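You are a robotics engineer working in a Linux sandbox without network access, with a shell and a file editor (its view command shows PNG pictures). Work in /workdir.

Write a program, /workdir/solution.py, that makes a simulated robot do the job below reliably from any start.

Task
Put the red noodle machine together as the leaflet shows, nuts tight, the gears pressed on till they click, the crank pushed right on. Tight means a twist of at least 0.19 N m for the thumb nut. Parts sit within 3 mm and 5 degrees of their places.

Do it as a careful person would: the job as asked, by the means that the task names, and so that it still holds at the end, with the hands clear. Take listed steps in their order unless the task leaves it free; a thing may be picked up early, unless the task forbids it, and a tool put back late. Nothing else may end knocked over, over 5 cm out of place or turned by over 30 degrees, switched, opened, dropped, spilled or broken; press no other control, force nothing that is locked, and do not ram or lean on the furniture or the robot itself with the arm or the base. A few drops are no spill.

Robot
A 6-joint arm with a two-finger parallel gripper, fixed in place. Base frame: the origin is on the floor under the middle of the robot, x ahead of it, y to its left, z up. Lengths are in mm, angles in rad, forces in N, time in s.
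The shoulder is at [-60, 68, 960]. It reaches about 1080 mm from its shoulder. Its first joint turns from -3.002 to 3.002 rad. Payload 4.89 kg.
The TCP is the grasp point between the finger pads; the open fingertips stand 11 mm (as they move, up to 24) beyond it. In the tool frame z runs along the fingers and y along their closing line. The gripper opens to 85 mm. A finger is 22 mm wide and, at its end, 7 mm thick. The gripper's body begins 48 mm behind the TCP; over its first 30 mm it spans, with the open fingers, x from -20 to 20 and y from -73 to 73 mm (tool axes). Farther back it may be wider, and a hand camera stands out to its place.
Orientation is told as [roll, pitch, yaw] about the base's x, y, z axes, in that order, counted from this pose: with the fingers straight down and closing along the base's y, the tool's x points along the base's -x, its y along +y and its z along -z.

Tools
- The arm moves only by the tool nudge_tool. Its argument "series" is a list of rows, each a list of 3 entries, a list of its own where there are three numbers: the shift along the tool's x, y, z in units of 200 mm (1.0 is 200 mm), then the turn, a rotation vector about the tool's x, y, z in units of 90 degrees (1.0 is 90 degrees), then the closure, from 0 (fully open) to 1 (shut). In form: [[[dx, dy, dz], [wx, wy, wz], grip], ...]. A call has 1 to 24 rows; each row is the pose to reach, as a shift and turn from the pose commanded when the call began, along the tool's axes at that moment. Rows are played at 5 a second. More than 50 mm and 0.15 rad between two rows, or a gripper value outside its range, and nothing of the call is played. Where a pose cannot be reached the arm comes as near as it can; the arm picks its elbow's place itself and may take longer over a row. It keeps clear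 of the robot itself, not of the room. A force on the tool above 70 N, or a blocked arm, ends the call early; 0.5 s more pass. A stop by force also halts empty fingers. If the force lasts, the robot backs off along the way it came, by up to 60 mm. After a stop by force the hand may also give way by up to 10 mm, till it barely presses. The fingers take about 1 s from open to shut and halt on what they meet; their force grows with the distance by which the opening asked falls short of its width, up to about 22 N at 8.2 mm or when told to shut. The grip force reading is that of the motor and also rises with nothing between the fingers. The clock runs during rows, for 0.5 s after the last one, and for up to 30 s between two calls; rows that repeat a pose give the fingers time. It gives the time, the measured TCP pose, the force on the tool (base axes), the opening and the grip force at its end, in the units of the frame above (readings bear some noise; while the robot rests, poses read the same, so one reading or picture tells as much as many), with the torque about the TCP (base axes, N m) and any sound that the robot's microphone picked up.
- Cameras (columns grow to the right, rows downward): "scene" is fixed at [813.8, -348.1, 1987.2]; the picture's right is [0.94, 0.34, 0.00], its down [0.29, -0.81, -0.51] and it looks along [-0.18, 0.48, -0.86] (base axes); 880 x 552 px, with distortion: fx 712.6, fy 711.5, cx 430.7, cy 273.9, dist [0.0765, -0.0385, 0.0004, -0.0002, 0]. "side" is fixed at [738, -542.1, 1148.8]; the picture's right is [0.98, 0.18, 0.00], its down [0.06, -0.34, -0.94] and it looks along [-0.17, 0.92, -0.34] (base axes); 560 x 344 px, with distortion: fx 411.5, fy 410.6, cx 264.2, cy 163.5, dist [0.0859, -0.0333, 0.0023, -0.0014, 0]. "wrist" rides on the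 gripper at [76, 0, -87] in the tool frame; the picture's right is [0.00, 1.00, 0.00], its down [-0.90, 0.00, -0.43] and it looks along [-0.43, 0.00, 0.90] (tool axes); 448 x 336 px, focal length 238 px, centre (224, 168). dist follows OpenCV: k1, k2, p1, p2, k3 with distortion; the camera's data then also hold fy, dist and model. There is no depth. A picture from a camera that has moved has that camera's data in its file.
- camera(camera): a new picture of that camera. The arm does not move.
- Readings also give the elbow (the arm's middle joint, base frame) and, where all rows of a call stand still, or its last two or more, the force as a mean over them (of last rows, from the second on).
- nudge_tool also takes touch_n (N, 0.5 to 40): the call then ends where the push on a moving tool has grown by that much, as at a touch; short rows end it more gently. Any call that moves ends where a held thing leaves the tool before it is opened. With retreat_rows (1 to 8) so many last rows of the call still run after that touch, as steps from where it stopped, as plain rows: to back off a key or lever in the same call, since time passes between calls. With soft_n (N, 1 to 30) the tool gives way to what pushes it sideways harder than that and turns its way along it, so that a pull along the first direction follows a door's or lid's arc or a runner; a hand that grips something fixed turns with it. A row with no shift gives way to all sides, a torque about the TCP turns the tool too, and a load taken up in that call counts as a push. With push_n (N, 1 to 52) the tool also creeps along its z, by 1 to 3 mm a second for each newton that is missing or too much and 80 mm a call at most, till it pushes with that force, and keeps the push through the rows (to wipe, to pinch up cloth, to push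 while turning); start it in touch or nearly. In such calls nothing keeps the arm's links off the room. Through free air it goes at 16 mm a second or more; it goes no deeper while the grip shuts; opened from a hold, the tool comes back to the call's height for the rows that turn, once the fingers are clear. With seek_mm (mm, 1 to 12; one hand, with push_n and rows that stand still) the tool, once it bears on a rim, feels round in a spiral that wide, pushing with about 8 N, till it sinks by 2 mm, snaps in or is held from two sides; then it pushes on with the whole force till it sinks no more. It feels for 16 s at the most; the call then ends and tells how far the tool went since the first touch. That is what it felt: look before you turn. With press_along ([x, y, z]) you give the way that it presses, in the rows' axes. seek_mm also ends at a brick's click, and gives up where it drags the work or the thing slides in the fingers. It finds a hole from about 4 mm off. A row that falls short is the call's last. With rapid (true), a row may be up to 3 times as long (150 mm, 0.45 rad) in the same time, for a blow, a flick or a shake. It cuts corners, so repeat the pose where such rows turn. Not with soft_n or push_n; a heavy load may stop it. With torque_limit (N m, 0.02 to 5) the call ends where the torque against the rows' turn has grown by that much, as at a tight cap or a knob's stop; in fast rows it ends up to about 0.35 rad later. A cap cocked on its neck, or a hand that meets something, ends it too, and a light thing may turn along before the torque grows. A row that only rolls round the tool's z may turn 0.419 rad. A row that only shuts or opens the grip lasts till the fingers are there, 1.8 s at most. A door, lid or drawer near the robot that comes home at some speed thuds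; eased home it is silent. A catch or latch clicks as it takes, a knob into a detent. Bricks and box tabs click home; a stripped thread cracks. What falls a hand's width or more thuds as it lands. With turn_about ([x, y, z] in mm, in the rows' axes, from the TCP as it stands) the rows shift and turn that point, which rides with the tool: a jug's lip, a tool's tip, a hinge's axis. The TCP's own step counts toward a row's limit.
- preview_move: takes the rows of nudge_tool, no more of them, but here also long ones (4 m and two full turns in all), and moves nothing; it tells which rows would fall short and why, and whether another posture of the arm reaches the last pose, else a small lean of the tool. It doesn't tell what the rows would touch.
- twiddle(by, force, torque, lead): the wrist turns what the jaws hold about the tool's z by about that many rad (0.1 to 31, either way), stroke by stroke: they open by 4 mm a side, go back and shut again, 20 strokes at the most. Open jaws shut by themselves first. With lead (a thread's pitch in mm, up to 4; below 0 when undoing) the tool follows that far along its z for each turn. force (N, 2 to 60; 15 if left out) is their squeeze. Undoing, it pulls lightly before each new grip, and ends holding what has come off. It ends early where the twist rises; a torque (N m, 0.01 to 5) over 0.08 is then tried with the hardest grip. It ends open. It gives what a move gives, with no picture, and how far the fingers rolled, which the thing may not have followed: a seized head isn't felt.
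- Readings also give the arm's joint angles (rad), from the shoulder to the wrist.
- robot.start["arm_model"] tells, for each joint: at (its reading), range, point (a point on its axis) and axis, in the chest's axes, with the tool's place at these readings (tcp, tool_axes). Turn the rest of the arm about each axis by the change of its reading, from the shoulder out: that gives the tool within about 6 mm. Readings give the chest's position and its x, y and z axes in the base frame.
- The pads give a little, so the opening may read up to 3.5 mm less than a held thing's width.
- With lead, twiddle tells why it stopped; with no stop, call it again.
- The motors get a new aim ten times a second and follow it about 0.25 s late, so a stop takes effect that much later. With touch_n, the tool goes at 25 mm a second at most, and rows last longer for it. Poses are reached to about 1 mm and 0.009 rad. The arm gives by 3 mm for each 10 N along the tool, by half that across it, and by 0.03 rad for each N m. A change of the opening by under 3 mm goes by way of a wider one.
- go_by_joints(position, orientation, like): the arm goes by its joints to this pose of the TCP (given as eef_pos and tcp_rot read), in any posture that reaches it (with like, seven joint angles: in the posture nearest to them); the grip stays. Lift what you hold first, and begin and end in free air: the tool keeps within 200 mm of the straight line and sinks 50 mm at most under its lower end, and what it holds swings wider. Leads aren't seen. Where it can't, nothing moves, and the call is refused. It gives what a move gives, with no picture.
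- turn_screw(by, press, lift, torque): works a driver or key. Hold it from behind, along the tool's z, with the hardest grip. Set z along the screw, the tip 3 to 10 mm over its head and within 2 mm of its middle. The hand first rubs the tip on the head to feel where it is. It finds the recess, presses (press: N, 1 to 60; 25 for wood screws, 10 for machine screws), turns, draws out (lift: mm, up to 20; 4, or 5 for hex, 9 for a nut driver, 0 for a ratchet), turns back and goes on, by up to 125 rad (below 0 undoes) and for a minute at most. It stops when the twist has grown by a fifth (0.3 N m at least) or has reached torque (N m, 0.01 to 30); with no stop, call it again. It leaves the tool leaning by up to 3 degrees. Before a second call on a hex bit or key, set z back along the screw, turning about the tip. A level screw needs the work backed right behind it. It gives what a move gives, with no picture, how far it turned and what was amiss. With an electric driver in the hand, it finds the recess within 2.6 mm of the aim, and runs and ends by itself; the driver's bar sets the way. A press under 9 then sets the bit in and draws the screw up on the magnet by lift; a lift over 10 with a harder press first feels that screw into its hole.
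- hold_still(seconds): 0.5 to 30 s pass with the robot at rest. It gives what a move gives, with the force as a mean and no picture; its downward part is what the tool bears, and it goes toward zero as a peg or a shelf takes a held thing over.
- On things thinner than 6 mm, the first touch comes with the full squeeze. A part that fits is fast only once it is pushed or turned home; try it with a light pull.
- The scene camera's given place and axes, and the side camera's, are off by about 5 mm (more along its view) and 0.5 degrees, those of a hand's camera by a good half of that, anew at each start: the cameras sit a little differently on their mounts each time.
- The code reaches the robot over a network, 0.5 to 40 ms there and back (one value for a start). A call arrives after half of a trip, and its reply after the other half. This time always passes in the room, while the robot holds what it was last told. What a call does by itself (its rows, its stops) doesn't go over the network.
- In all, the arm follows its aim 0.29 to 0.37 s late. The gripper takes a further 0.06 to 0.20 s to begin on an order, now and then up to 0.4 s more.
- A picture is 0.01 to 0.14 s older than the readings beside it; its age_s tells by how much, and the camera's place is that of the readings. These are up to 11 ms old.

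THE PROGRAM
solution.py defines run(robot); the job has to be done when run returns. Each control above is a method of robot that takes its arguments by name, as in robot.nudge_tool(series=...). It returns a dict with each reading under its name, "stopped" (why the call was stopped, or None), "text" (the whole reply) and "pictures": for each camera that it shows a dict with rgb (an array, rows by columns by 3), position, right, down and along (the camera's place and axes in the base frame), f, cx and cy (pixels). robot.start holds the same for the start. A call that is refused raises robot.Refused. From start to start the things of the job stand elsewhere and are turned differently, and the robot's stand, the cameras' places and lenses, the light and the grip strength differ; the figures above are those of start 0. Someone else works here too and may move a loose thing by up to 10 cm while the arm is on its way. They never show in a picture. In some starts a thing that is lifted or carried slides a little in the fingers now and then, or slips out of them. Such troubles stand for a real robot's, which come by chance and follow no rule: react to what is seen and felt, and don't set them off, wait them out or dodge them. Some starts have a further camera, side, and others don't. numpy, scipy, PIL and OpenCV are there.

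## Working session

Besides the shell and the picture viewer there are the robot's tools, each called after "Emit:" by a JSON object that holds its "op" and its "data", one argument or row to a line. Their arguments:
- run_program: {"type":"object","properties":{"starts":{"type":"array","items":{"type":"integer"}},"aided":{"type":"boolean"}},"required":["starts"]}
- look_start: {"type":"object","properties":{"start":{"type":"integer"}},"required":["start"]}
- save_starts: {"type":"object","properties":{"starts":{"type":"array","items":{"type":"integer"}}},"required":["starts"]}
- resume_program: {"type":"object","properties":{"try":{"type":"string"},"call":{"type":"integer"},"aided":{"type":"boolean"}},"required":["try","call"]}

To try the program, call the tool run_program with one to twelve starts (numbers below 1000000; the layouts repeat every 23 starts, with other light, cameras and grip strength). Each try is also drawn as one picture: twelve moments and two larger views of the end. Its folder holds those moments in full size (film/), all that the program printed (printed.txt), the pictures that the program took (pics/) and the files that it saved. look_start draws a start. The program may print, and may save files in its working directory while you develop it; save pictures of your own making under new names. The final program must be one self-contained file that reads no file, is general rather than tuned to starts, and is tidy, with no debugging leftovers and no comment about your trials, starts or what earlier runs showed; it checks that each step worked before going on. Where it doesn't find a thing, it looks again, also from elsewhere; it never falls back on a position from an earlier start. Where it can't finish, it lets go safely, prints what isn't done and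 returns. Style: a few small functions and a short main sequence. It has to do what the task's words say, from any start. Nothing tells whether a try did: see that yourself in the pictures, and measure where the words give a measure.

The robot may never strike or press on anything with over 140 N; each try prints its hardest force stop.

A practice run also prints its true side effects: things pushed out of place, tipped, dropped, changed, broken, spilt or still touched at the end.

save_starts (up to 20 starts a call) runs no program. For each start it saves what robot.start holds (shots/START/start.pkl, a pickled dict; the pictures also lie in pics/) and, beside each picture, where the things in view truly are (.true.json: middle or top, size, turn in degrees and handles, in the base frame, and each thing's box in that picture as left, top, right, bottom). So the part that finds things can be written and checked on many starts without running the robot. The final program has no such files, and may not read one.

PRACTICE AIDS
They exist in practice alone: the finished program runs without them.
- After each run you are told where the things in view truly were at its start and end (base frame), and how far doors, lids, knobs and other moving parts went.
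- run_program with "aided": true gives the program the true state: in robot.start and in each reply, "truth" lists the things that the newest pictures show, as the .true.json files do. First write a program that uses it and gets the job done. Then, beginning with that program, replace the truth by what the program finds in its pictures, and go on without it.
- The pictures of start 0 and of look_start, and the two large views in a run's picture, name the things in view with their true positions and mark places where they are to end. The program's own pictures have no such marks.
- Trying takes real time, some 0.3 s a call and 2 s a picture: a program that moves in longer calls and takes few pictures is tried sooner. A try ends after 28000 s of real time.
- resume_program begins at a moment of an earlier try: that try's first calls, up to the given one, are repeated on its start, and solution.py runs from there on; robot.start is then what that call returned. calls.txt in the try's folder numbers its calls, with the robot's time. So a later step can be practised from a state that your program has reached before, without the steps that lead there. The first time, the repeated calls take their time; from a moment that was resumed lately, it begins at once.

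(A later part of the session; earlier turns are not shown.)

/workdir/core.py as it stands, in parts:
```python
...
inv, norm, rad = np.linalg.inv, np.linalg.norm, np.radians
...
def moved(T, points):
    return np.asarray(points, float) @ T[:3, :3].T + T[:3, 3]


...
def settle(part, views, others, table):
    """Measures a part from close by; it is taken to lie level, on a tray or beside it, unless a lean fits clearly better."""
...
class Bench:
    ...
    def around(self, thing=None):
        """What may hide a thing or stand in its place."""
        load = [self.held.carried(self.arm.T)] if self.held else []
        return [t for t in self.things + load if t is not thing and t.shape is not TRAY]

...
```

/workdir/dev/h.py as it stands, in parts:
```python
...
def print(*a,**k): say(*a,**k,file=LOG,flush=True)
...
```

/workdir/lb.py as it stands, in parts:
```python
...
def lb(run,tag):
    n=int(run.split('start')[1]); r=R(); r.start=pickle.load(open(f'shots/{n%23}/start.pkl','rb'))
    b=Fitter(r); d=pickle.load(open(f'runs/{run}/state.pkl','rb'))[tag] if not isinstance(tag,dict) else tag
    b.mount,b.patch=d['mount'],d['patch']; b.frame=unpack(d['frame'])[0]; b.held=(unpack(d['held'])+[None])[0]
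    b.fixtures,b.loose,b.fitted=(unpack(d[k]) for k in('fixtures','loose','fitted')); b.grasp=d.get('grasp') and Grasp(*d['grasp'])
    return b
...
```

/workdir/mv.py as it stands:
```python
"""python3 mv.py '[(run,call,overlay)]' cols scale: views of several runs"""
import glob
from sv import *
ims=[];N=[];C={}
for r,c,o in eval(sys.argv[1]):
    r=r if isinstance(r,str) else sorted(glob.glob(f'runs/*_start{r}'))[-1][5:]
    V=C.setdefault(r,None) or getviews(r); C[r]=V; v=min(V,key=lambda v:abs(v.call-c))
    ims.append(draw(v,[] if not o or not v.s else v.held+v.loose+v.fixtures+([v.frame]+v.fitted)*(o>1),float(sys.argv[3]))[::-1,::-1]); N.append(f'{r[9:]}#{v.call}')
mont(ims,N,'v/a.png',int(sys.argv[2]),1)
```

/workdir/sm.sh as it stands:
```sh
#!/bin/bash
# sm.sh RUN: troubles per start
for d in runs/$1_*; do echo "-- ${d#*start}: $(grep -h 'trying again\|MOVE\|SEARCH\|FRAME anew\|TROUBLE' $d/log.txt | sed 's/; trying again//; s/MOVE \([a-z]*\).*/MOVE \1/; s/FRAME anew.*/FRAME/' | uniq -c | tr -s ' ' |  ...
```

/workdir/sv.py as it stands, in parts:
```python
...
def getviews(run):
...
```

Emit:
{"op": "run_program", "data": {
  "starts": [58,59,60,61,62,64,65,66,67,68,69,70]
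}}

```text
start 58: the program ran to its end; ended at 1911 s after 782 calls; force stops 0; side effects: none; picture: runs/027_start58/film.png
truly, at the start (base frame, mm): machine frame middle [599.0, -305.0, 808.0], turned -159.0 degrees; roller wiper middle [851.0, -62.0, 762.0], turned -130.0 degrees; roller wiper middle [877.0, -83.0, 762.0], turned -130.0 degrees; drive roller middle [779.0, -8.0, 764.0], turned -40.0 degrees; smooth roller middle [714.0, 61.0, 764.0], turned -40.0 degrees; ribbed roller middle [822.0, -29.0, 764.0], turned -40.0 degrees; ribbed roller middle [750.0, 31.0, 764.0], turned -40.0 degrees; bearing bar middle [464.0, -427.0, 762.0], turned -135.0 degrees; bearing bar middle [511.0, -718.0, 758.0], turned -53.0 degrees; hopper middle [919.0, -118.0, 764.0], turned -130.0 degrees; gear guard middle [254.0, -613.0, 791.0], turned -106.0 degrees; crank middle [411.0, -623.0, 754.0], turned -45.0 degrees; gear middle [327.0, -439.0, 765.0], turned -108.0 degrees; gear middle [359.0, -471.0, 765.0], turned -116.0 degrees; gear middle [391.0, -503.0, 765.0], turned -124.0 degrees; gear middle [422.0, -535.0, 765.0], turned -133.0 degrees
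truly, at the end (base frame, mm): machine frame middle [599.0, -305.0, 808.0], turned -159.0 degrees; roller wiper middle [601.0, -356.0, 803.0], turned 21.0 degrees; roller wiper middle [568.0, -268.0, 803.0], turned -159.0 degrees; drive roller middle [562.0, -270.0, 834.0], turned -69.0 degrees; smooth roller middle [584.0, -293.0, 834.0], turned -69.0 degrees; ribbed roller middle [608.0, -353.0, 834.0], turned -68.0 degrees; ribbed roller middle [597.0, -325.0, 834.0], turned -69.0 degrees; bearing bar middle [523.0, -336.0, 857.0], turned 21.0 degrees; bearing bar middle [647.0, -286.0, 857.0], turned -159.0 degrees; hopper middle [919.0, -119.0, 764.0], turned -130.0 degrees; gear guard middle [254.0, -613.0, 791.0], turned -106.0 degrees; crank middle [419.0, -597.0, 757.0], turned -58.0 degrees; gear middle [658.0, -265.0, 834.0], turned -69.0 degrees; gear middle [399.0, -437.0, 772.0], turned -154.0 degrees; gear middle [423.0, -475.0, 772.0], turned -148.0 degrees; gear middle [647.0, -237.0, 834.0], turned -69.0 degrees
TROUBLE no gear was found 14
cpu 253

start 59: the program ran to its end; ended at 1935 s after 830 calls; force stops 0; side effects: none; picture: runs/027_start59/film.png
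truly, at the start (base frame, mm): machine frame middle [746.0, -112.0, 808.0], turned -44.0 degrees; roller wiper middle [797.0, 184.0, 762.0], turned -88.0 degrees; roller wiper middle [831.0, 185.0, 762.0], turned -88.0 degrees; drive roller middle [708.0, 175.0, 764.0], turned 2.0 degrees; smooth roller middle [613.0, 183.0, 764.0], turned 2.0 degrees; ribbed roller middle [754.0, 189.0, 764.0], turned 2.0 degrees; ribbed roller middle [660.0, 185.0, 764.0], turned 2.0 degrees; bearing bar middle [788.0, -317.0, 762.0], turned -81.0 degrees; bearing bar middle [780.0, -368.0, 762.0], turned -90.0 degrees; hopper middle [886.0, 188.0, 764.0], turned -88.0 degrees; gear guard middle [738.0, -513.0, 795.0], turned -90.0 degrees; crank middle [881.0, -500.0, 754.0], turned 0.0 degrees; gear middle [692.0, -429.0, 765.0], turned -142.0 degrees; gear middle [737.0, -429.0, 765.0], turned -142.0 degrees; gear middle [782.0, -429.0, 765.0], turned -142.0 degrees; gear middle [827.0, -429.0, 765.0], turned -142.0 degrees
truly, at the end (base frame, mm): machine frame middle [746.0, -112.0, 808.0], turned -44.0 degrees; roller wiper middle [724.0, -157.0, 803.0], turned -44.0 degrees; roller wiper middle [791.0, -90.0, 803.0], turned 136.0 degrees; drive roller middle [728.0, -160.0, 834.0], turned 46.0 degrees; smooth roller middle [741.0, -131.0, 834.0], turned 46.0 degrees; ribbed roller middle [765.0, -107.0, 834.0], turned 46.0 degrees; ribbed roller middle [786.0, -85.0, 834.0], turned 46.0 degrees; bearing bar middle [710.0, -76.0, 857.0], turned 136.0 degrees; bearing bar middle [805.0, -169.0, 857.0], turned 136.0 degrees; hopper middle [735.0, -145.0, 874.0], turned -44.0 degrees; gear guard middle [686.0, -53.0, 805.0], turned -44.0 degrees; crank middle [806.0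, -237.0, 804.0], turned 151.0 degrees; gear middle [729.0, -30.0, 834.0], turned -135.0 degrees; gear middle [708.0, -52.0, 834.0], turned -134.0 degrees; gear middle [684.0, -76.0, 834.0], turned 46.0 degrees; gear middle [663.0, -97.0, 834.0], turned 46.0 degrees
cpu 225

start 60: the program ran to its end; ended at 2139 s after 886 calls; force stops 0; side effects: none; picture: runs/027_start60/film.png
truly, at the start (base frame, mm): machine frame middle [689.0, -104.0, 808.0], turned 107.0 degrees; roller wiper middle [739.0, 206.0, 762.0], turned -88.0 degrees; roller wiper middle [773.0, 208.0, 762.0], turned -88.0 degrees; drive roller middle [649.0, 198.0, 764.0], turned 2.0 degrees; smooth roller middle [555.0, 206.0, 764.0], turned 2.0 degrees; ribbed roller middle [696.0, 211.0, 764.0], turned 2.0 degrees; ribbed roller middle [602.0, 207.0, 764.0], turned 2.0 degrees; bearing bar middle [652.0, -497.0, 762.0], turned 93.0 degrees; bearing bar middle [730.0, -368.0, 762.0], turned -90.0 degrees; hopper middle [828.0, 210.0, 764.0], turned -88.0 degrees; gear guard middle [675.0, -625.0, 791.0], turned 65.0 degrees; crank middle [831.0, -500.0, 754.0], turned 0.0 degrees; gear middle [642.0, -429.0, 765.0], turned -168.0 degrees; gear middle [687.0, -429.0, 765.0], turned -170.0 degrees; gear middle [732.0, -429.0, 765.0], turned -172.0 degrees; gear middle [777.0, -429.0, 765.0], turned -173.0 degrees
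truly, at the end (base frame, mm): machine frame middle [689.0, -104.0, 808.0], turned 107.0 degrees; roller wiper middle [729.0, -75.0, 803.0], turned 107.0 degrees; roller wiper middle [639.0, -102.0, 803.0], turned 107.0 degrees; drive roller middle [728.0, -72.0, 834.0], turned -163.0 degrees; smooth roller middle [702.0, -90.0, 834.0], turned -164.0 degrees; ribbed roller middle [670.0, -99.0, 834.0], turned -163.0 degrees; ribbed roller middle [641.0, -108.0, 834.0], turned -163.0 degrees; bearing bar middle [664.0, -25.0, 857.0], turned 107.0 degrees; bearing bar middle [704.0, -154.0, 857.0], turned -73.0 degrees; hopper middle [715.0, -80.0, 874.0], turned -73.0 degrees; gear guard middle [712.0, -185.0, 805.0], turned 107.0 degrees; crank middle [696.0, 33.0, 804.0], turned -75.0 degrees; gear middle [664.0, -184.0, 834.0], turned -163.0 degrees; gear middle [692.0, -175.0, 834.0], turned 16.0 degrees; gear middle [724.0, -166.0, 834.0], turned -164.0 degrees; gear middle [754.0, -158.0, 834.0], turned -163.0 degrees
cpu 207

start 61: the program ran to its end; ended at 2025 s after 811 calls; force stops 0; side effects: none; picture: runs/027_start61/film.png
truly, at the start (base frame, mm): machine frame middle [407.0, -587.0, 808.0], turned -6.0 degrees; roller wiper middle [648.0, -417.0, 762.0], turned -133.0 degrees; roller wiper middle [672.0, -440.0, 762.0], turned -133.0 degrees; drive roller middle [579.0, -360.0, 764.0], turned -43.0 degrees; smooth roller middle [518.0, -287.0, 764.0], turned -43.0 degrees; ribbed roller middle [621.0, -383.0, 764.0], turned -43.0 degrees; ribbed roller middle [552.0, -319.0, 764.0], turned -43.0 degrees; bearing bar middle [252.0, -781.0, 762.0], turned -135.0 degrees; bearing bar middle [243.0, -844.0, 762.0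], turned -133.0 degrees; hopper middle [713.0, -478.0, 764.0], turned -133.0 degrees; gear guard middle [89.0, -884.0, 795.0], turned -135.0 degrees; crank middle [199.0, -977.0, 754.0], turned -45.0 degrees; gear middle [115.0, -793.0, 765.0], turned 173.0 degrees; gear middle [147.0, -825.0, 765.0], turned 173.0 degrees; gear middle [179.0, -857.0, 765.0], turned 173.0 degrees; gear middle [210.0, -888.0, 765.0], turned 173.0 degrees
truly, at the end (base frame, mm): machine frame middle [406.0, -587.0, 808.0], turned -6.0 degrees; roller wiper middle [418.0, -636.0, 803.0], turned 174.0 degrees; roller wiper middle [426.0, -542.0, 803.0], turned 174.0 degrees; drive roller middle [422.0, -636.0, 834.0], turned 84.0 degrees; smooth roller middle [415.0, -605.0, 834.0], turned 84.0 degrees; ribbed roller middle [418.0, -571.0, 834.0], turned 84.0 degrees; ribbed roller middle [422.0, -541.0, 834.0], turned 84.0 degrees; bearing bar middle [355.0, -582.0, 857.0], turned 174.0 degrees; bearing bar middle [490.0, -596.0, 857.0], turned 174.0 degrees; hopper middle [419.0, -620.0, 874.0], turned 174.0 degrees; gear guard middle [323.0, -578.0, 805.0], turned -6.0 degrees; crank middle [531.0, -647.0, 804.0], turned 171.0 degrees; gear middle [343.0, -533.0, 834.0], turned 84.0 degrees; gear middle [340.0, -563.0, 834.0], turned 84.0 degrees; gear middle [336.0, -597.0, 834.0], turned 84.0 degrees; gear middle [332.0, -626.0, 834.0], turned 84.0 degrees
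cpu 260

start 62: the program ran to its end; ended at 2153 s after 811 calls; force stops 0; side effects: none; picture: runs/027_start62/film.png
truly, at the start (base frame, mm): machine frame middle [684.0, 308.0, 808.0], turned -59.0 degrees; roller wiper middle [522.0, 552.0, 762.0], turned -46.0 degrees; roller wiper middle [546.0, 576.0, 762.0], turned -46.0 degrees; drive roller middle [461.0, 486.0, 764.0], turned 44.0 degrees; smooth roller middle [386.0, 429.0, 764.0], turned 44.0 degrees; ribbed roller middle [487.0, 527.0, 764.0], turned 44.0 degrees; ribbed roller middle [420.0, 462.0, 764.0], turned 44.0 degrees; bearing bar middle [897.0, 235.0, 762.0], turned -37.0 degrees; bearing bar middle [728.0, 120.0, 758.0], turned -43.0 degrees; hopper middle [585.0, 614.0, 764.0], turned -46.0 degrees; gear guard middle [955.0, 18.0, 795.0], turned -45.0 degrees; crank middle [1047.0, 128.0, 754.0], turned 45.0 degrees; gear middle [864.0, 44.0, 765.0], turned -24.0 degrees; gear middle [895.0, 76.0, 765.0], turned -27.0 degrees; gear middle [927.0, 108.0, 765.0], turned -31.0 degrees; gear middle [959.0, 140.0, 765.0], turned -32.0 degrees
truly, at the end (base frame, mm): machine frame middle [684.0, 308.0, 808.0], turned -59.0 degrees; roller wiper middle [652.0, 270.0, 803.0], turned 121.0 degrees; roller wiper middle [733.0, 318.0, 803.0], turned 121.0 degrees; drive roller middle [654.0, 267.0, 834.0], turned 31.0 degrees; smooth roller middle [675.0, 291.0, 834.0], turned 31.0 degrees; ribbed roller middle [703.0, 309.0, 834.0], turned 31.0 degrees; ribbed roller middle [729.0, 324.0, 834.0], turned 31.0 degrees; bearing bar middle [726.0, 237.0, 857.0], turned 121.0 degrees; bearing bar middle [658.0, 351.0, 857.0], turned -59.0 degrees; hopper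 middle [664.0, 278.0, 874.0], turned -59.0 degrees; gear guard middle [640.0, 380.0, 805.0], turned -59.0 degrees; crank middle [711.0, 172.0, 804.0], turned 125.0 degrees; gear middle [688.0, 392.0, 834.0], turned 31.0 degrees; gear middle [663.0, 377.0, 834.0], turned 31.0 degrees; gear middle [634.0, 359.0, 834.0], turned 31.0 degrees; gear middle [608.0, 344.0, 834.0], turned 31.0 degrees
cpu 186

start 64: the program ran to its end; ended at 1927 s after 806 calls; force stops 0; side effects: none; picture: runs/027_start64/film.png
truly, at the start (base frame, mm): machine frame middle [589.0, -206.0, 808.0], turned 78.0 degrees; roller wiper middle [690.0, 84.0, 762.0], turned -90.0 degrees; roller wiper middle [724.0, 84.0, 762.0], turned -90.0 degrees; drive roller middle [600.0, 80.0, 764.0], turned 0.0 degrees; smooth roller middle [506.0, 92.0, 764.0], turned 0.0 degrees; ribbed roller middle [647.0, 91.0, 764.0], turned 0.0 degrees; ribbed roller middle [553.0, 91.0, 764.0], turned 0.0 degrees; bearing bar middle [734.0, -433.0, 762.0], turned -76.0 degrees; bearing bar middle [752.0, -244.0, 758.0], turned 165.0 degrees; hopper middle [779.0, 84.0, 764.0], turned -90.0 degrees; gear guard middle [628.0, -696.0, 791.0], turned 110.0 degrees; crank middle [781.0, -600.0, 754.0], turned 0.0 degrees; gear middle [592.0, -530.0, 765.0], turned -168.0 degrees; gear middle [637.0, -530.0, 765.0], turned -170.0 degrees; gear middle [682.0, -530.0, 765.0], turned -171.0 degrees; gear middle [727.0, -530.0, 765.0], turned -171.0 degrees
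truly, at the end (base frame, mm): machine frame middle [589.0, -206.0, 808.0], turned 78.0 degrees; roller wiper middle [546.0, -180.0, 803.0], turned -102.0 degrees; roller wiper middle [638.0, -199.0, 803.0], turned 78.0 degrees; drive roller middle [639.0, -196.0, 834.0], turned -12.0 degrees; smooth roller middle [607.0, -200.0, 834.0], turned 168.0 degrees; ribbed roller middle [574.0, -193.0, 834.0], turned 168.0 degrees; ribbed roller middle [545.0, -187.0, 834.0], turned 168.0 degrees; bearing bar middle [579.0, -256.0, 857.0], turned 78.0 degrees; bearing bar middle [606.0, -125.0, 857.0], turned 78.0 degrees; hopper middle [624.0, -198.0, 874.0], turned 79.0 degrees; gear guard middle [572.0, -289.0, 805.0], turned 78.0 degrees; crank middle [661.0, -88.0, 804.0], turned -110.0 degrees; gear middle [528.0, -264.0, 834.0], turned 168.0 degrees; gear middle [558.0, -270.0, 834.0], turned -12.0 degrees; gear middle [591.0, -277.0, 834.0], turned 168.0 degrees; gear middle [620.0, -284.0, 834.0], turned -12.0 degrees
cpu 245

start 65: the program ran to its end; ended at 2242 s after 952 calls; force stops 0; side effects: none; picture: runs/027_start65/film.png
truly, at the start (base frame, mm): machine frame middle [758.0, -215.0, 808.0], turned -176.0 degrees; roller wiper middle [801.0, 50.0, 762.0], turned -95.0 degrees; roller wiper middle [835.0, 47.0, 762.0], turned -95.0 degrees; drive roller middle [712.0, 53.0, 764.0], turned -5.0 degrees; smooth roller middle [619.0, 73.0, 764.0], turned -5.0 degrees; ribbed roller middle [759.0, 60.0, 764.0], turned -5.0 degrees; ribbed roller middle [666.0, 69.0, 764.0], turned -5.0 degrees; bearing bar middle [801.0, -450.0, 762.0], turned 80.0 degrees; bearing bar middle [593.0, -265.0, 758.0], turned -11.0 degrees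; hopper middle [890.0, 42.0, 764.0], turned -95.0 degrees; gear guard middle [739.0, -710.0, 791.0], turned 64.0 degrees; crank middle [881.0, -600.0, 754.0], turned 0.0 degrees; gear middle [692.0, -529.0, 765.0], turned -142.0 degrees; gear middle [737.0, -529.0, 765.0], turned -142.0 degrees; gear middle [782.0, -529.0, 765.0], turned -142.0 degrees; gear middle [827.0, -529.0, 765.0], turned -142.0 degrees
truly, at the end (base frame, mm): machine frame middle [758.0, -215.0, 808.0], turned -176.0 degrees; roller wiper middle [740.0, -170.0, 803.0], turned 4.0 degrees; roller wiper middle [747.0, -263.0, 803.0], turned -176.0 degrees; drive roller middle [735.0, -170.0, 834.0], turned -86.0 degrees; smooth roller middle [747.0, -199.0, 834.0], turned -86.0 degrees; ribbed roller middle [750.0, -233.0, 834.0], turned -86.0 degrees; ribbed roller middle [752.0, -262.0, 834.0], turned -86.0 degrees; bearing bar middle [810.0, -211.0, 857.0], turned -176.0 degrees; bearing bar middle [675.0, -222.0, 857.0], turned -176.0 degrees; hopper middle [741.0, -185.0, 874.0], turned -176.0 degrees; gear guard middle [843.0, -209.0, 805.0], turned -176.0 degrees; crank middle [625.0, -178.0, 804.0], turned 17.0 degrees; gear middle [828.0, -227.0, 834.0], turned 93.0 degrees; gear middle [826.0, -193.0, 834.0], turned -86.0 degrees; gear middle [825.0, -163.0, 834.0], turned 94.0 degrees; gear middle [831.0, -256.0, 834.0], turned -85.0 degrees
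cpu 327

start 66: the program ran to its end; ended at 2391 s after 1011 calls; force stops 0; side effects: none; picture: runs/027_start66/film.png
truly, at the start (base frame, mm): machine frame middle [764.0, -64.0, 808.0], turned -4.0 degrees; roller wiper middle [752.0, 202.0, 762.0], turned -87.0 degrees; roller wiper middle [786.0, 203.0, 762.0], turned -87.0 degrees; drive roller middle [663.0, 192.0, 764.0], turned 3.0 degrees; smooth roller middle [569.0, 198.0, 764.0], turned 3.0 degrees; ribbed roller middle [709.0, 206.0, 764.0], turned 3.0 degrees; ribbed roller middle [616.0, 200.0, 764.0], turned 3.0 degrees; bearing bar middle [599.0, -105.0, 758.0], turned -5.0 degrees; bearing bar middle [796.0, -267.0, 760.0], turned -147.0 degrees; hopper middle [1023.0, 170.0, 760.0], turned -103.0 degrees; gear guard middle [688.0, -512.0, 795.0], turned -90.0 degrees; crank middle [831.0, -500.0, 754.0], turned 0.0 degrees; gear middle [642.0, -429.0, 765.0], turned -148.0 degrees; gear middle [687.0, -429.0, 765.0], turned -151.0 degrees; gear middle [732.0, -429.0, 765.0], turned -151.0 degrees; gear middle [777.0, -429.0, 765.0], turned -152.0 degrees
truly, at the end (base frame, mm): machine frame middle [764.0, -64.0, 808.0], turned -4.0 degrees; roller wiper middle [784.0, -18.0, 803.0], turned 176.0 degrees; roller wiper middle [776.0, -112.0, 803.0], turned 176.0 degrees; drive roller middle [781.0, -112.0, 834.0], turned 86.0 degrees; smooth roller middle [773.0, -81.0, 834.0], turned 86.0 degrees; ribbed roller middle [778.0, -18.0, 834.0], turned 86.0 degrees; ribbed roller middle [775.0, -48.0, 834.0], turned 86.0 degrees; bearing bar middle [848.0, -69.0, 857.0], turned 176.0 degrees; bearing bar middle [713.0, -59.0, 857.0], turned 176.0 degrees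; hopper middle [778.0, -97.0, 874.0], turned -4.0 degrees; gear guard middle [680.0, -57.0, 805.0], turned -4.0 degrees; crank middle [891.0, -120.0, 804.0], turned 179.0 degrees; gear middle [699.0, -12.0, 834.0], turned 86.0 degrees; gear middle [697.0, -42.0, 834.0], turned 86.0 degrees; gear middle [694.0, -76.0, 834.0], turned 86.0 degrees; gear middle [691.0, -106.0, 834.0], turned 86.0 degrees
cpu 373

start 67: the program ran to its end; ended at 1889 s after 789 calls; force stops 0; side effects: none; picture: runs/027_start67/film.png
truly, at the start (base frame, mm): machine frame middle [659.0, -431.0, 808.0], turned 158.0 degrees; roller wiper middle [916.0, -207.0, 762.0], turned -140.0 degrees; roller wiper middle [938.0, -234.0, 762.0], turned -140.0 degrees; drive roller middle [855.0, -142.0, 764.0], turned -50.0 degrees; smooth roller middle [804.0, -62.0, 764.0], turned -50.0 degrees; ribbed roller middle [894.0, -171.0, 764.0], turned -50.0 degrees; ribbed roller middle [834.0, -98.0, 764.0], turned -50.0 degrees; bearing bar middle [556.0, -599.0, 762.0], turned -127.0 degrees; bearing bar middle [503.0, -600.0, 762.0], turned -135.0 degrees; hopper middle [973.0, -276.0, 764.0], turned -140.0 degrees; gear guard middle [372.0, -672.0, 795.0], turned -135.0 degrees; crank middle [482.0, -764.0, 754.0], turned -45.0 degrees; gear middle [398.0, -581.0, 765.0], turned 173.0 degrees; gear middle [430.0, -613.0, 765.0], turned 173.0 degrees; gear middle [461.0, -645.0, 765.0], turned 174.0 degrees; gear middle [493.0, -676.0, 765.0], turned 174.0 degrees
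truly, at the end (base frame, mm): machine frame middle [659.0, -431.0, 808.0], turned 158.0 degrees; roller wiper middle [661.0, -381.0, 803.0], turned -22.0 degrees; roller wiper middle [627.0, -469.0, 803.0], turned 158.0 degrees; drive roller middle [657.0, -380.0, 834.0], turned -112.0 degrees; smooth roller middle [656.0, -412.0, 834.0], turned -111.0 degrees; ribbed roller middle [644.0, -443.0, 834.0], turned -112.0 degrees; ribbed roller middle [633.0, -471.0, 834.0], turned -111.0 degrees; bearing bar middle [582.0, -401.0, 857.0], turned 158.0 degrees; bearing bar middle [706.0, -449.0, 857.0], turned -22.0 degrees; hopper middle [657.0, -395.0, 874.0], turned 158.0 degrees; gear guard middle [738.0, -463.0, 805.0], turned 158.0 degrees; crank middle [555.0, -339.0, 804.0], turned -20.0 degrees; gear middle [718.0, -472.0, 834.0], turned 68.0 degrees; gear middle [730.0, -440.0, 834.0], turned -111.0 degrees; gear middle [706.0, -500.0, 834.0], turned 68.0 degrees; gear middle [742.0, -413.0, 834.0], turned 68.0 degrees
cpu 177

start 68: the program ran to its end; ended at 2032 s after 832 calls; force stops 0; side effects: none; picture: runs/027_start68/film.png
truly, at the start (base frame, mm): machine frame middle [463.0, 348.0, 808.0], turned -129.0 degrees; roller wiper middle [373.0, 600.0, 762.0], turned -45.0 degrees; roller wiper middle [397.0, 623.0, 762.0], turned -45.0 degrees; drive roller middle [312.0, 533.0, 764.0], turned 45.0 degrees; smooth roller middle [238.0, 475.0, 764.0], turned 45.0 degrees; ribbed roller middle [338.0, 574.0, 764.0], turned 45.0 degrees; ribbed roller middle [271.0, 508.0, 764.0], turned 45.0 degrees; bearing bar middle [764.0, 350.0, 761.0], turned 47.0 degrees; bearing bar middle [891.0, 1.0, 758.0], turned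 126.0 degrees; hopper middle [529.0, 811.0, 760.0], turned -65.0 degrees; gear guard middle [998.0, 354.0, 791.0], turned 65.0 degrees; crank middle [906.0, 199.0, 754.0], turned 45.0 degrees; gear middle [722.0, 115.0, 765.0], turned -98.0 degrees; gear middle [754.0, 147.0, 765.0], turned -98.0 degrees; gear middle [786.0, 179.0, 765.0], turned -98.0 degrees; gear middle [818.0, 210.0, 765.0], turned -98.0 degrees
truly, at the end (base frame, mm): machine frame middle [463.0, 348.0, 808.0], turned -129.0 degrees; roller wiper middle [416.0, 365.0, 803.0], turned -129.0 degrees; roller wiper middle [489.0, 305.0, 803.0], turned -129.0 degrees; drive roller middle [414.0, 362.0, 834.0], turned -39.0 degrees; smooth roller middle [443.0, 351.0, 834.0], turned -39.0 degrees; ribbed roller middle [469.0, 330.0, 834.0], turned -39.0 degrees; ribbed roller middle [493.0, 311.0, 834.0], turned -39.0 degrees; bearing bar middle [496.0, 388.0, 857.0], turned -129.0 degrees; bearing bar middle [411.0, 283.0, 857.0], turned 51.0 degrees; hopper middle [428.0, 355.0, 874.0], turned -129.0 degrees; gear guard middle [516.0, 414.0, 805.0], turned -129.0 degrees; crank middle [345.0, 277.0, 804.0], turned 50.0 degrees; gear middle [543.0, 372.0, 834.0], turned -39.0 degrees; gear middle [519.0, 391.0, 834.0], turned -39.0 degrees; gear middle [494.0, 412.0, 834.0], turned -39.0 degrees; gear middle [471.0, 432.0, 834.0], turned -39.0 degrees
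cpu 180

start 69: the program ran to its end; ended at 1983 s after 798 calls; force stops 0; side effects: none; picture: runs/027_start69/film.png
truly, at the start (base frame, mm): machine frame middle [575.0, 326.0, 808.0], turned -138.0 degrees; roller wiper middle [384.0, 668.0, 762.0], turned -45.0 degrees; roller wiper middle [408.0, 692.0, 762.0], turned -45.0 degrees; drive roller middle [324.0, 602.0, 764.0], turned 45.0 degrees; smooth roller middle [249.0, 544.0, 764.0], turned 45.0 degrees; ribbed roller middle [349.0, 643.0, 764.0], turned 45.0 degrees; ribbed roller middle [282.0, 577.0, 764.0], turned 45.0 degrees; bearing bar middle [935.0, 383.0, 758.0], turned -12.0 degrees; bearing bar middle [776.0, 256.0, 762.0], turned -45.0 degrees; hopper middle [580.0, 554.0, 760.0], turned 148.0 degrees; gear guard middle [795.0, 83.0, 795.0], turned -38.0 degrees; crank middle [941.0, 234.0, 754.0], turned 45.0 degrees; gear middle [758.0, 150.0, 765.0], turned -100.0 degrees; gear middle [789.0, 182.0, 765.0], turned -99.0 degrees; gear middle [821.0, 214.0, 765.0], turned -98.0 degrees; gear middle [853.0, 246.0, 765.0], turned -97.0 degrees
truly, at the end (base frame, mm): machine frame middle [575.0, 326.0, 808.0], turned -138.0 degrees; roller wiper middle [531.0, 349.0, 803.0], turned 42.0 degrees; roller wiper middle [595.0, 280.0, 803.0], turned 42.0 degrees; drive roller middle [528.0, 347.0, 834.0], turned -48.0 degrees; smooth roller middle [556.0, 331.0, 834.0], turned -48.0 degrees; ribbed roller middle [599.0, 284.0, 834.0], turned -48.0 degrees; ribbed roller middle [579.0, 306.0, 834.0], turned -48.0 degrees; bearing bar middle [612.0, 360.0, 857.0], turned 42.0 degrees; bearing bar middle [513.0, 269.0, 857.0], turned -137.0 degrees; hopper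 middle [541.0, 339.0, 874.0], turned -138.0 degrees; gear guard middle [638.0, 382.0, 805.0], turned -138.0 degrees; crank middle [447.0, 273.0, 804.0], turned 42.0 degrees; gear middle [657.0, 337.0, 834.0], turned -48.0 degrees; gear middle [614.0, 385.0, 834.0], turned -47.0 degrees; gear middle [595.0, 408.0, 834.0], turned -48.0 degrees; thumb nut middle [562.0, 217.0, 871.0], turned -48.0 degrees
cpu 186

start 70: the program ran to its end; ended at 1931 s after 817 calls; force stops 0; side effects: none; picture: runs/027_start70/film.png
truly, at the start (base frame, mm): machine frame middle [512.0, 354.0, 808.0], turned -44.0 degrees; roller wiper middle [420.0, 629.0, 762.0], turned -47.0 degrees; roller wiper middle [445.0, 652.0, 762.0], turned -47.0 degrees; drive roller middle [359.0, 564.0, 764.0], turned 43.0 degrees; smooth roller middle [283.0, 508.0, 764.0], turned 43.0 degrees; ribbed roller middle [385.0, 605.0, 764.0], turned 43.0 degrees; ribbed roller middle [317.0, 540.0, 764.0], turned 43.0 degrees; bearing bar middle [813.0, -21.0, 761.0], turned 40.0 degrees; bearing bar middle [1021.0, 375.0, 758.0], turned 118.0 degrees; hopper middle [485.0, 690.0, 764.0], turned -47.0 degrees; gear guard middle [952.0, 7.0, 791.0], turned 156.0 degrees; crank middle [977.0, 199.0, 754.0], turned 45.0 degrees; gear middle [793.0, 115.0, 765.0], turned -98.0 degrees; gear middle [825.0, 147.0, 765.0], turned -98.0 degrees; gear middle [857.0, 179.0, 765.0], turned -98.0 degrees; gear middle [888.0, 210.0, 765.0], turned -98.0 degrees
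truly, at the end (base frame, mm): machine frame middle [512.0, 354.0, 808.0], turned -44.0 degrees; roller wiper middle [492.0, 308.0, 803.0], turned 137.0 degrees; roller wiper middle [556.0, 377.0, 803.0], turned -44.0 degrees; drive roller middle [494.0, 306.0, 834.0], turned -134.0 degrees; smooth roller middle [508.0, 335.0, 834.0], turned 46.0 degrees; ribbed roller middle [552.0, 381.0, 834.0], turned 46.0 degrees; ribbed roller middle [531.0, 359.0, 834.0], turned 47.0 degrees; bearing bar middle [572.0, 296.0, 857.0], turned -43.0 degrees; bearing bar middle [475.0, 390.0, 857.0], turned -43.0 degrees; hopper middle [502.0, 321.0, 874.0], turned 136.0 degrees; gear guard middle [451.0, 412.0, 805.0], turned -44.0 degrees; crank middle [574.0, 230.0, 804.0], turned 137.0 degrees; gear middle [495.0, 436.0, 834.0], turned 46.0 degrees; gear middle [474.0, 414.0, 834.0], turned 47.0 degrees; gear middle [451.0, 389.0, 834.0], turned 46.0 degrees; gear middle [429.0, 368.0, 834.0], turned -134.0 degrees
cpu 210
```

```bash
cd /workdir; ./sm.sh 027; sed -n '/^== 13 /,$p' runs/027_start58/log.txt | cut -c1-220; grep -h 'home\|inspect' runs/027_start69/log.txt | tail -22 | cut -c1-120
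```

```text
-- 58:  2 the gear is not where it was| 1 SEARCH #650 gear None [-279. -35. 34.] up [ 0.01 -0.16 0.99] 0.38 63 > 0.31 0| 1 TROUBLE no gear was found| == 14 call 623 cpu 157
-- 59:  1 the gear is not where it was| 1 SEARCH #684 gear 0 [-296. 63. 25.] up [ 0. -0. 1.] 0.43 94 > 0.42 68| == 19 call 829 cpu 225
-- 60:  1 the part slipped out of the fingers| 1 SEARCH #501 thumb nut None [-232. 149. 11.] up [-0. 0. -1.] 0.72 170 > 0.73 163| 1 MOVE thumb| == 19 call 885 cpu 207
-- 61:  1 the part slipped out of the fingers| 1 SEARCH #340 bar None [-208. -12. 22.] up [0. 0.03 1. ] 0.63 780 > 0.70 744| == 19 call 810 cpu 260
-- 62:  == 19 call 810 cpu 186
-- 64:  1 the part slipped out of the fingers| 1 SEARCH #341 bar None [-217. -75. 23.] up [ 0. -0.02 1. ] 0.67 798 > 0.67 717| == 19 call 805 cpu 245
-- 65:  2 the fingers met something at the wiper| 1 there is no good way to grip the drive roller| 1 MOVE guard| 1 the hopper is not where it was| 1 SEARCH #806 hopper None [ 309. -149. 24.] up [-0. 0. 1.] 0.68 974 > 0.67 847| 1 MOVE crank| == 19 call 951 cpu 327
-- 66:  1 the part slipped out of the fingers| 1 SEARCH #141 wiper None [299. -57. 23.] up [ 0. -0.01 1. ] 0.73 398 > 0.62 296| 1 there is no good way to grip the drive roller| 1 the part slipped out of the fingers| 1 SEARCH #810 guard None [-281. 4. 27.] up [0. 0.9 0.44] 0.79 906 > 0.82 904| 2 MOVE guard| == 19 call 1010 cpu 373
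-- 67:  1 the gear is not where it was| 1 SEARCH #647 gear None [-322. -29. 25.] up [ 0.04 0.53 -0.85] 0.45 104 > 0.44 52| == 19 call 788 cpu 177
-- 68:  1 MOVE guard| 1 FRAME| == 19 call 831 cpu 180
-- 69:  2 FRAME| == 19 call 797 cpu 186
-- 70:  1 the wiper is not where it was| 1 SEARCH #142 wiper None [300. -82. 22.] up [-0. 0. 1.] 0.75 435 > 0.63 314| 1 FRAME| == 19 call 816 cpu 210
== 13 call 555 cpu 154
   confirm gear [0.3 0.5 0.7] z 23.9 0.26 0.27 [ 0. -0. -0.]
  take gear tilt 8 cost 0.15 (18, 32)
   confirm gear [-0.1  0.   0.1] z 24.0 0.19 0.24 [-0.2  0.2 -0. ]
the gear is not where it was; trying again
   confirm gear [0.1 0.6 0.1] z 23.6 0.24 0.24 [-0.2  0.  -0. ]
  take gear tilt 9 cost 0.15 (18, 32)
   confirm gear [ 0.1 -0.1  0.4] z 23.9 0.19 0.25 [ 0.1 -0.1  0. ]
the gear is not where it was; trying again
   confirm gear [0.1 0.4 0.4] z 24.1 0.28 0.27 [ 0. -0. -0.]
  take gear tilt 8 cost 0.15 (18, 32)
   confirm gear [-0.   0.1 -0.3] z 23.8 0.22 0.21 [-0.3  0.1 -0. ]
   #602 held [ 0.  0.  0.  0. -0.  0.] -17 [-5.2 -0.  -0.1 -0.   3.4  0. ] -10 w18.0
== 13h call 602 cpu 156
   #606 held [-0.  -0.1 -0.  -0.   0.  -0.1] 4 [-0.5 -0.1  0.3 -0.  -0.1 -0.1] 8 w18.0
      frame [0.  0.2 0.2] 0.38
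   #609 held [-0.  -0.1 -0.  -0.   0.  -0. ] -0 [-0.6 -0.1  0.3 -0.  -0.2 -0.1] 6 w18.0
  at gear [-3.1 -0.1  0.2 -0.   0.   0.2] tilt 20 short 4
  pushed [-3.1 -0.1  0.2 -0.   0.   0.2] [0.7, -0.4, 0.2] [0.0, -0.02, 0.02]
   #618 nudge_tool {'touch_n': 4} F [ 2.7  0.6 -0.5] w 0.2 |  heard: snap
  home 4 [1.3 0.4 0.1] [-7.   0.4  1.8] snap
  inspect 1 [ 1.2  0.2 -0.4] 0.42
== 14 call 623 cpu 157
  SEARCH #650 gear None [-279.  -35.   34.] up [ 0.01 -0.16  0.99] 0.38 63 > 0.31 0
TROUBLE no gear was found
  inspect 1 [0.4 0.2 0.2] 0.46
  inspect 1 [ 0.   0.3 -0.1] 0.68
  inspect 1 [-0.  -0.9 -0.3] 0.72
  inspect 1 [-0.2 -0.1  0.1] 0.60
  inspect 1 [-0.4 -0.1  0.4] 0.68
  inspect 1 [-0.6 -0.1 -0.4] 0.60
  inspect 1 [-0.2 -0.2 -0.3] 0.56
  home 4 [ 0.8  0.1 -0.2] [-3.2 -1.3  0.3] snap
  inspect 1 [ 1.3  0.3 -0.3] 0.60
  home 4 [ 1.1  0.6 -0.7] [-3.3 -0.5  0. ] snap
  inspect 1 [ 1.3  0.2 -0.4] 0.57
  home 4 [ 1.3 -0.2  0.3] [-4.8 -0.9  0.2] snap
  inspect 1 [ 1.3  1.  -0.4] 0.51
  home 4 [ 1.2 -0.3 -0.7] [-4.3  1.2 -0.7] snap
  inspect 1 [ 1.3  0.2 -0.7] 0.63
  inspect 1 [0.9 0.2 0.7] 0.68
  inspect 1 [-0.7 -0.2 -0.8] 0.67
  home 4 [-0.1 -0.   0.9] [5.1 0.4 0.4] 
  home 8 [-0.1 -0.   0.9] [ 8.4 -0.5  1.1] 
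  home 14 [-0.3  0.   1. ] [15.  -0.8  1.7] 
  home 18 [-0.4  0.   1. ] [18.7  0.2  3.2] 
  inspect 1 [-0.7  0.2 -0.6] 0.42
```

```bash
cd /workdir && export OMP_NUM_THREADS=1 OPENBLAS_NUM_THREADS=1; python3 mv.py "[(58,560,1),(58,567,0),(58,596,1),(58,602,0),(58,628,0),(58,650,1)]" 3 1.2; sed -n '/^== 12 /,/^== 13 /p' runs/027_start58/log.txt | cut -c1-150; grep -h -B1 'is not where' runs/027*/log.txt | grep confirm
```

```text
== 12 call 489 cpu 152
   confirm gear [ 0.  -0.3  0.5] z 23.6 0.33 0.31 [-0.   0.1 -0. ]
  take gear tilt 8 cost 0.14 (18, 32)
   confirm gear [ 0.   0.  -0.2] z 23.3 0.25 0.23 [-0.3  0.1 -0. ]
   #506 held [-0.  -0.1  0.   0.   0.  -0.1] -2 [-0.2 -0.2  0.1 -0.   3.9 -0.1] 7 w18.1
== 12h call 506 cpu 153
   #510 held [-0.  -0.1  0.   0.  -0.  -0.1] -2 [-0.6 -0.1  0.2 -0.   3.5 -0.1] 3 w18.1
      frame [ 0.2 -0.3 -0. ] 0.48
   #513 held [-0. -0.  0.  0. -0. -0.] -3 [-0.4 -0.1  0.  -0.   3.8 -0.1] 4 w18.1
   #516 nudge_tool {'touch_n': 5} F [ 1.4 -0.3 -1.4] w 18.1 |  stopped in row 5: 
  at gear [-15.5   0.3   0.1   0.1   0.1  -0.3] tilt 1 short 4
  pushed [-15.3   0.2   0.1   0.1   0.5  -0.2] [9.3, 3.7, -1.2] [0.08, -0.2, 0.01]
   #520 held [-0. -0. -0.  0. -0. -0.] -5 [-0.9 -0.   0.2 -0.   3.5 -0. ] 0 w18.1
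   #523 nudge_tool {'touch_n': 5} F [1.9 0.3 0.3] w 18.1 |  stopped in row 5: 
  at gear [-15.7   1.1   0.4  -0.2   0.3  -0.1] tilt 1 short 4
  pushed [-15.2   1.1  -0.3  -0.2   0.7  -0.1] [6.6, 3.1, -1.0] [0.04, -0.15, -0.03]
   #527 held [-0. -0. -0.  0. -0. -0.] -5 [-0.8 -0.1  0.2 -0.   3.4 -0. ] 1 w18.1
   #530 nudge_tool {'touch_n': 5} F [1.1 0.  0.1] w 18.1 |  stopped in row 5: 
  at gear [-15.5  -2.   -0.5  -0.3   0.3  -0.1] tilt 1 short 4
  pushed [-15.2  -2.7  -0.6   0.2   0.5   0.1] [8.5, 2.6, -1.2] [0.07, -0.21, 0.05]
   #534 held [-0. -0.  0. -0. -0. -0.] -4 [-0.8 -0.1  0.2 -0.   3.5 -0.1] 2 w18.1
   #537 nudge_tool {'touch_n': 5} F [ 1.   0.5 -0.5] w 18.1 |  stopped in row 5: 
  at gear [-15.9  -0.5   1.2  -0.1   0.1   0. ] tilt 1 short 4
  pushed [-15.5  -1.    1.1   0.1   0.7   0.2] [8.6, 2.8, -1.6] [0.04, -0.24, 0.0]
   #541 held [-0.  0. -0. -0. -0.  0.] -6 [-0.9 -0.   0.1  0.   3.5 -0. ] 2 w18.1
   #544 nudge_tool {'touch_n': 5} F [ 0.2  0.3 -0.6] w 18.1 |  stopped in row 9: 
  at gear [-4.6 -0.2 -1.8 -0.1  0.1  0. ] tilt 1 short 4
  pushed [-4.6 -0.2 -1.8 -0.1  0.1  0. ] [0.2, 0.3, -0.6] [0.03, -0.05, -0.02]
   #550 nudge_tool {'touch_n': 4} F [1.3 0.4 0.1] w 0.2 |  heard: snap stopped in row 12: 
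  home 4 [ 1.1 -0.7  0.1] [-5.  -0.5 -0.4] snap
  inspect 1 [ 1.2  0.5 -0.2] 0.53
== 13 call 555 cpu 154
   confirm gear [-0.1  0.   0.1] z 24.0 0.19 0.24 [-0.2  0.2 -0. ]
   confirm gear [ 0.1 -0.1  0.4] z 23.9 0.19 0.25 [ 0.1 -0.1  0. ]
   confirm gear [ 2.2 -8.7 -3.5] z 21.0 0.00 0.25 [-0.2  2.9 -0. ]
   confirm hopper [-6.1 -0.7 -0.3] z 4.0 0.18 0.20 [ 0.  -0.1  0. ]
   confirm gear [-0. -0. -0.] z 21.0 0.14 0.13 [-0.6 -0.3 -0. ]
   confirm wiper [1.4 4.  1.7] z 38.0 0.11 0.33 [ 1.1 -0.7  0. ]
```

View /workdir/v/a.png

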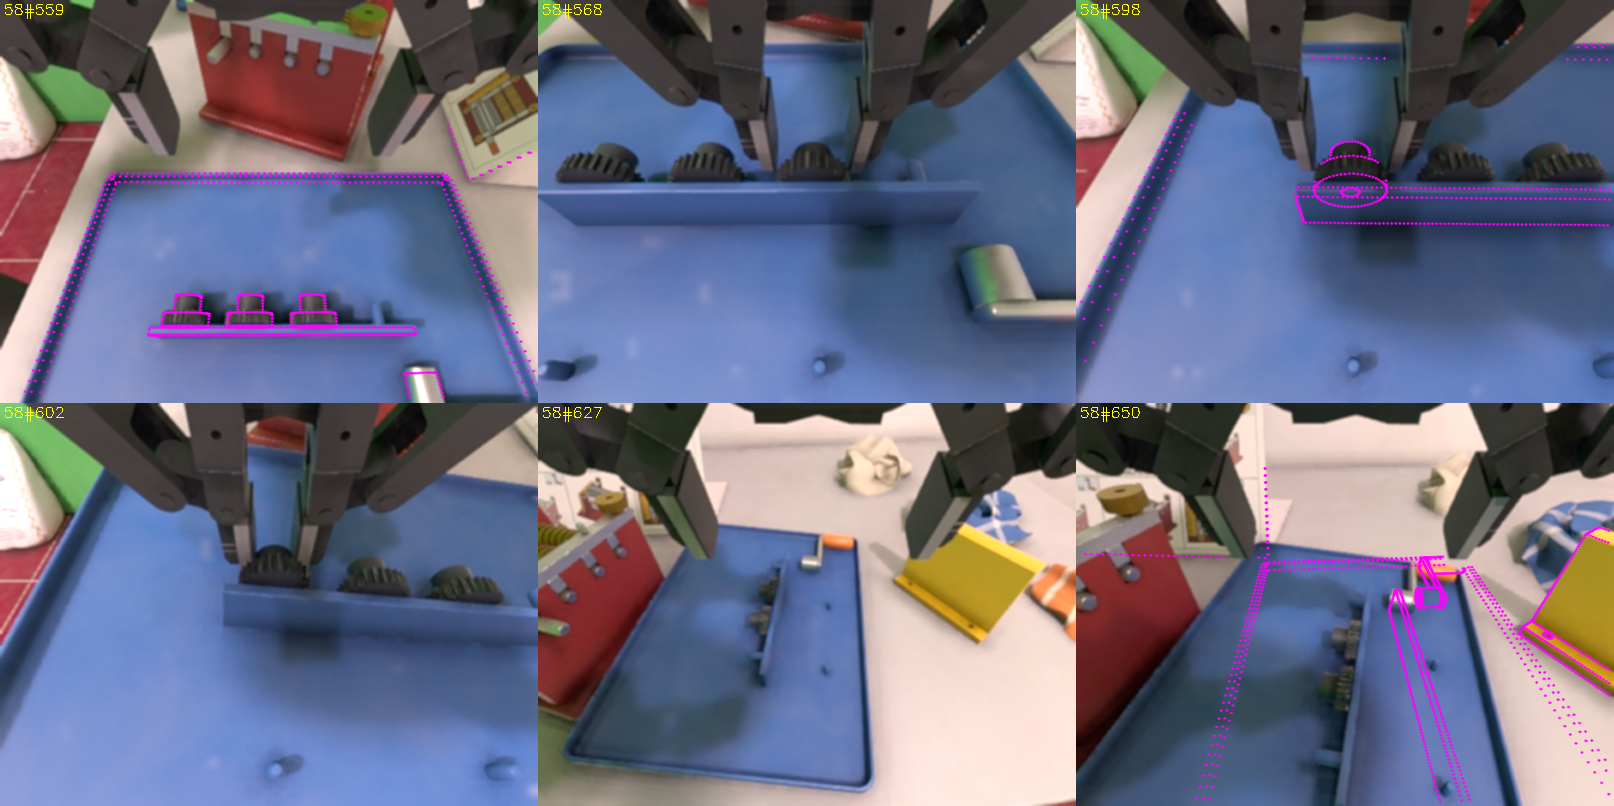

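```bash
cd /workdir && export OMP_NUM_THREADS=1 OPENBLAS_NUM_THREADS=1; cat > t73.py <<'E'
"""the tries of settle at chosen confirms"""
from lb import *
import glob,re
def show(run,name,calls,n):
    V=getviews(run); i=max(k for k,v in enumerate(V) if v.call<=calls); vs=V[i-n+1:i+1]; b=lb(run,vs[0].s)
    part=min((t for t in b.loose if t.shape.name==name),key=lambda t:norm(t.centre-moved(vs[-1].tool,(0,0,70 if n==2 else 15))))
    log=[]; m=core.measure
    def spy(*a,**k): log.append(m(*a,**k)); return log[-1]
    core.measure=spy; settle(part,vs,b.around(part),b.table); core.measure=m
    print(run,name,[v.call for v in vs],'part z %.1f'%(part.T[2,3]-b.table))
    for t in log: print('    ',(t.centre-part.centre).round(1),'lean %.0f'%np.degrees(np.arccos(min(1,t.T[2,:3]@part.T[2,:3]))),'%.2f %.0f'%(t.support,t.evidence))
if __name__=='__main__':
  for n,name in ((58,'gear'),(59,'gear'),(67,'gear'),(65,'hopper'),(70,'wiper')):
    run=f'027_start{n}'; V=getviews(run)
    for k in range(20,len(V)-1):
        a,c=V[k],V[k+1]
        if a.s and not c.held and len(c.loose)<len(a.loose): show(run,name,a.call,3 if a.width<80 else 2); break
E
python3 t73.py
```

```text
027_start58 gear [559, 562, 568] part z 23.4
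     [0.3 0.5 0.8] lean 1 0.20 29
     [-0.2  0.2  0.9] lean 7 0.20 5
     [-0.2  0.2  0.9] lean 7 0.20 4
     [-0.3  0.2  0.9] lean 7 0.19 5
     [-0.3  0.2  0.9] lean 7 0.19 5
     [ 2.2 -2.4  0.9] lean 7 0.09 -38
     [ 0.4  0.8 -3.1] lean 7 0.10 -24
     [ 1.6  2.1 -3.1] lean 7 0.15 -36
     [-2.7 -4.2 -3.1] lean 7 0.01 -53
     [-0.   1.2 -3.1] lean 7 0.10 -27
     [ 0.8  0.4 -3.1] lean 7 0.11 -23
027_start59 gear [609, 612] part z 24.5
     [-0.3 -0.2  2.4] lean 0 0.42 23
     [-0.3  0.1  0.5] lean 0 0.31 11
     [-0.3 -0.1  0.5] lean 0 0.27 4
     [ 0.7 -7.3  0.5] lean 0 0.00 2
     [-0.3 -0.2  0.5] lean 0 0.25 2
     [ 4.5 -0.3  0.5] lean 0 0.15 -16
     [ 0.  -0.5 -3.5] lean 0 0.16 -5
     [-0.1 -0.5 -3.5] lean 0 0.16 -4
     [ 2.2 -8.7 -3.5] lean 0 0.00 24
     [-0.2 -0.5 -3.5] lean 0 0.16 -5
     [ 5.8 -0.3 -3.5] lean 0 0.18 -8
027_start67 gear [529, 532, 538] part z 25.6
     [-0.7 -0.8  2.1] lean 0 0.36 19
     [-0.6 -0.6 -0.6] lean 0 0.17 -4
     [-0.3 -0.2 -0.6] lean 0 0.28 13
     [-3.7 -3.7 -0.6] lean 0 0.10 -9
     [-0.7 -0.5 -0.6] lean 0 0.18 -4
     [-0.5 -0.7 -0.6] lean 0 0.18 -4
     [-0.7 -1.1 -4.6] lean 0 0.11 -23
     [ 0.2  0.2 -4.6] lean 0 0.18 -6
     [-3.2 -4.3 -4.6] lean 0 0.14 14
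     [-1.8 -0.  -4.6] lean 0 0.11 -25
     [ 0.  -1.8 -4.6] lean 0 0.12 -23
027_start65 hopper [775, 778] part z 4.3
     [ 0.4  5.3 13.8] lean 6 0.12 -191
     [-2.7  0.3 -0.3] lean 0 0.08 -222
     [-3.  -1.5 -0.3] lean 0 0.06 -230
     [-2.   5.1 -0.3] lean 0 0.06 -209
     [ 6.9 -1.1 -0.3] lean 0 0.11 -171
     [-6.1 -0.7 -0.3] lean 0 0.18 99
     [-3.3 -1.2 -4.3] lean 0 0.06 -236
     [-3.6 -4.  -4.3] lean 0 0.06 -238
     [-2.2  6.2 -4.3] lean 0 0.06 -213
     [ 7.4 -3.8 -4.3] lean 0 0.10 -171
     [-6.7 -3.3 -4.2] lean 0 0.14 -60
027_start70 wiper [104, 107, 113] part z 38.0
     [-0.1 -0.  -1.9] lean 1 0.43 111
     [-0.4  0.3 -0.1] lean 1 0.41 113
     [-0.2  0.1 -0.1] lean 1 0.40 110
     [-0.5  0.5 -0. ] lean 1 0.41 109
     [ 1.2  4.  -0. ] lean 1 0.11 133
     [-0.6 -5.7 -0. ] lean 1 0.09 45
     [-0.2 -0.2 -4. ] lean 1 0.42 131
     [-0.  -0.4 -4. ] lean 1 0.40 132
     [-0.3 -0.1 -4. ] lean 1 0.42 132
     [ 0.9  4.1 -4. ] lean 1 0.09 119
     [-0.8 -5.5 -4. ] lean 1 0.10 55
```

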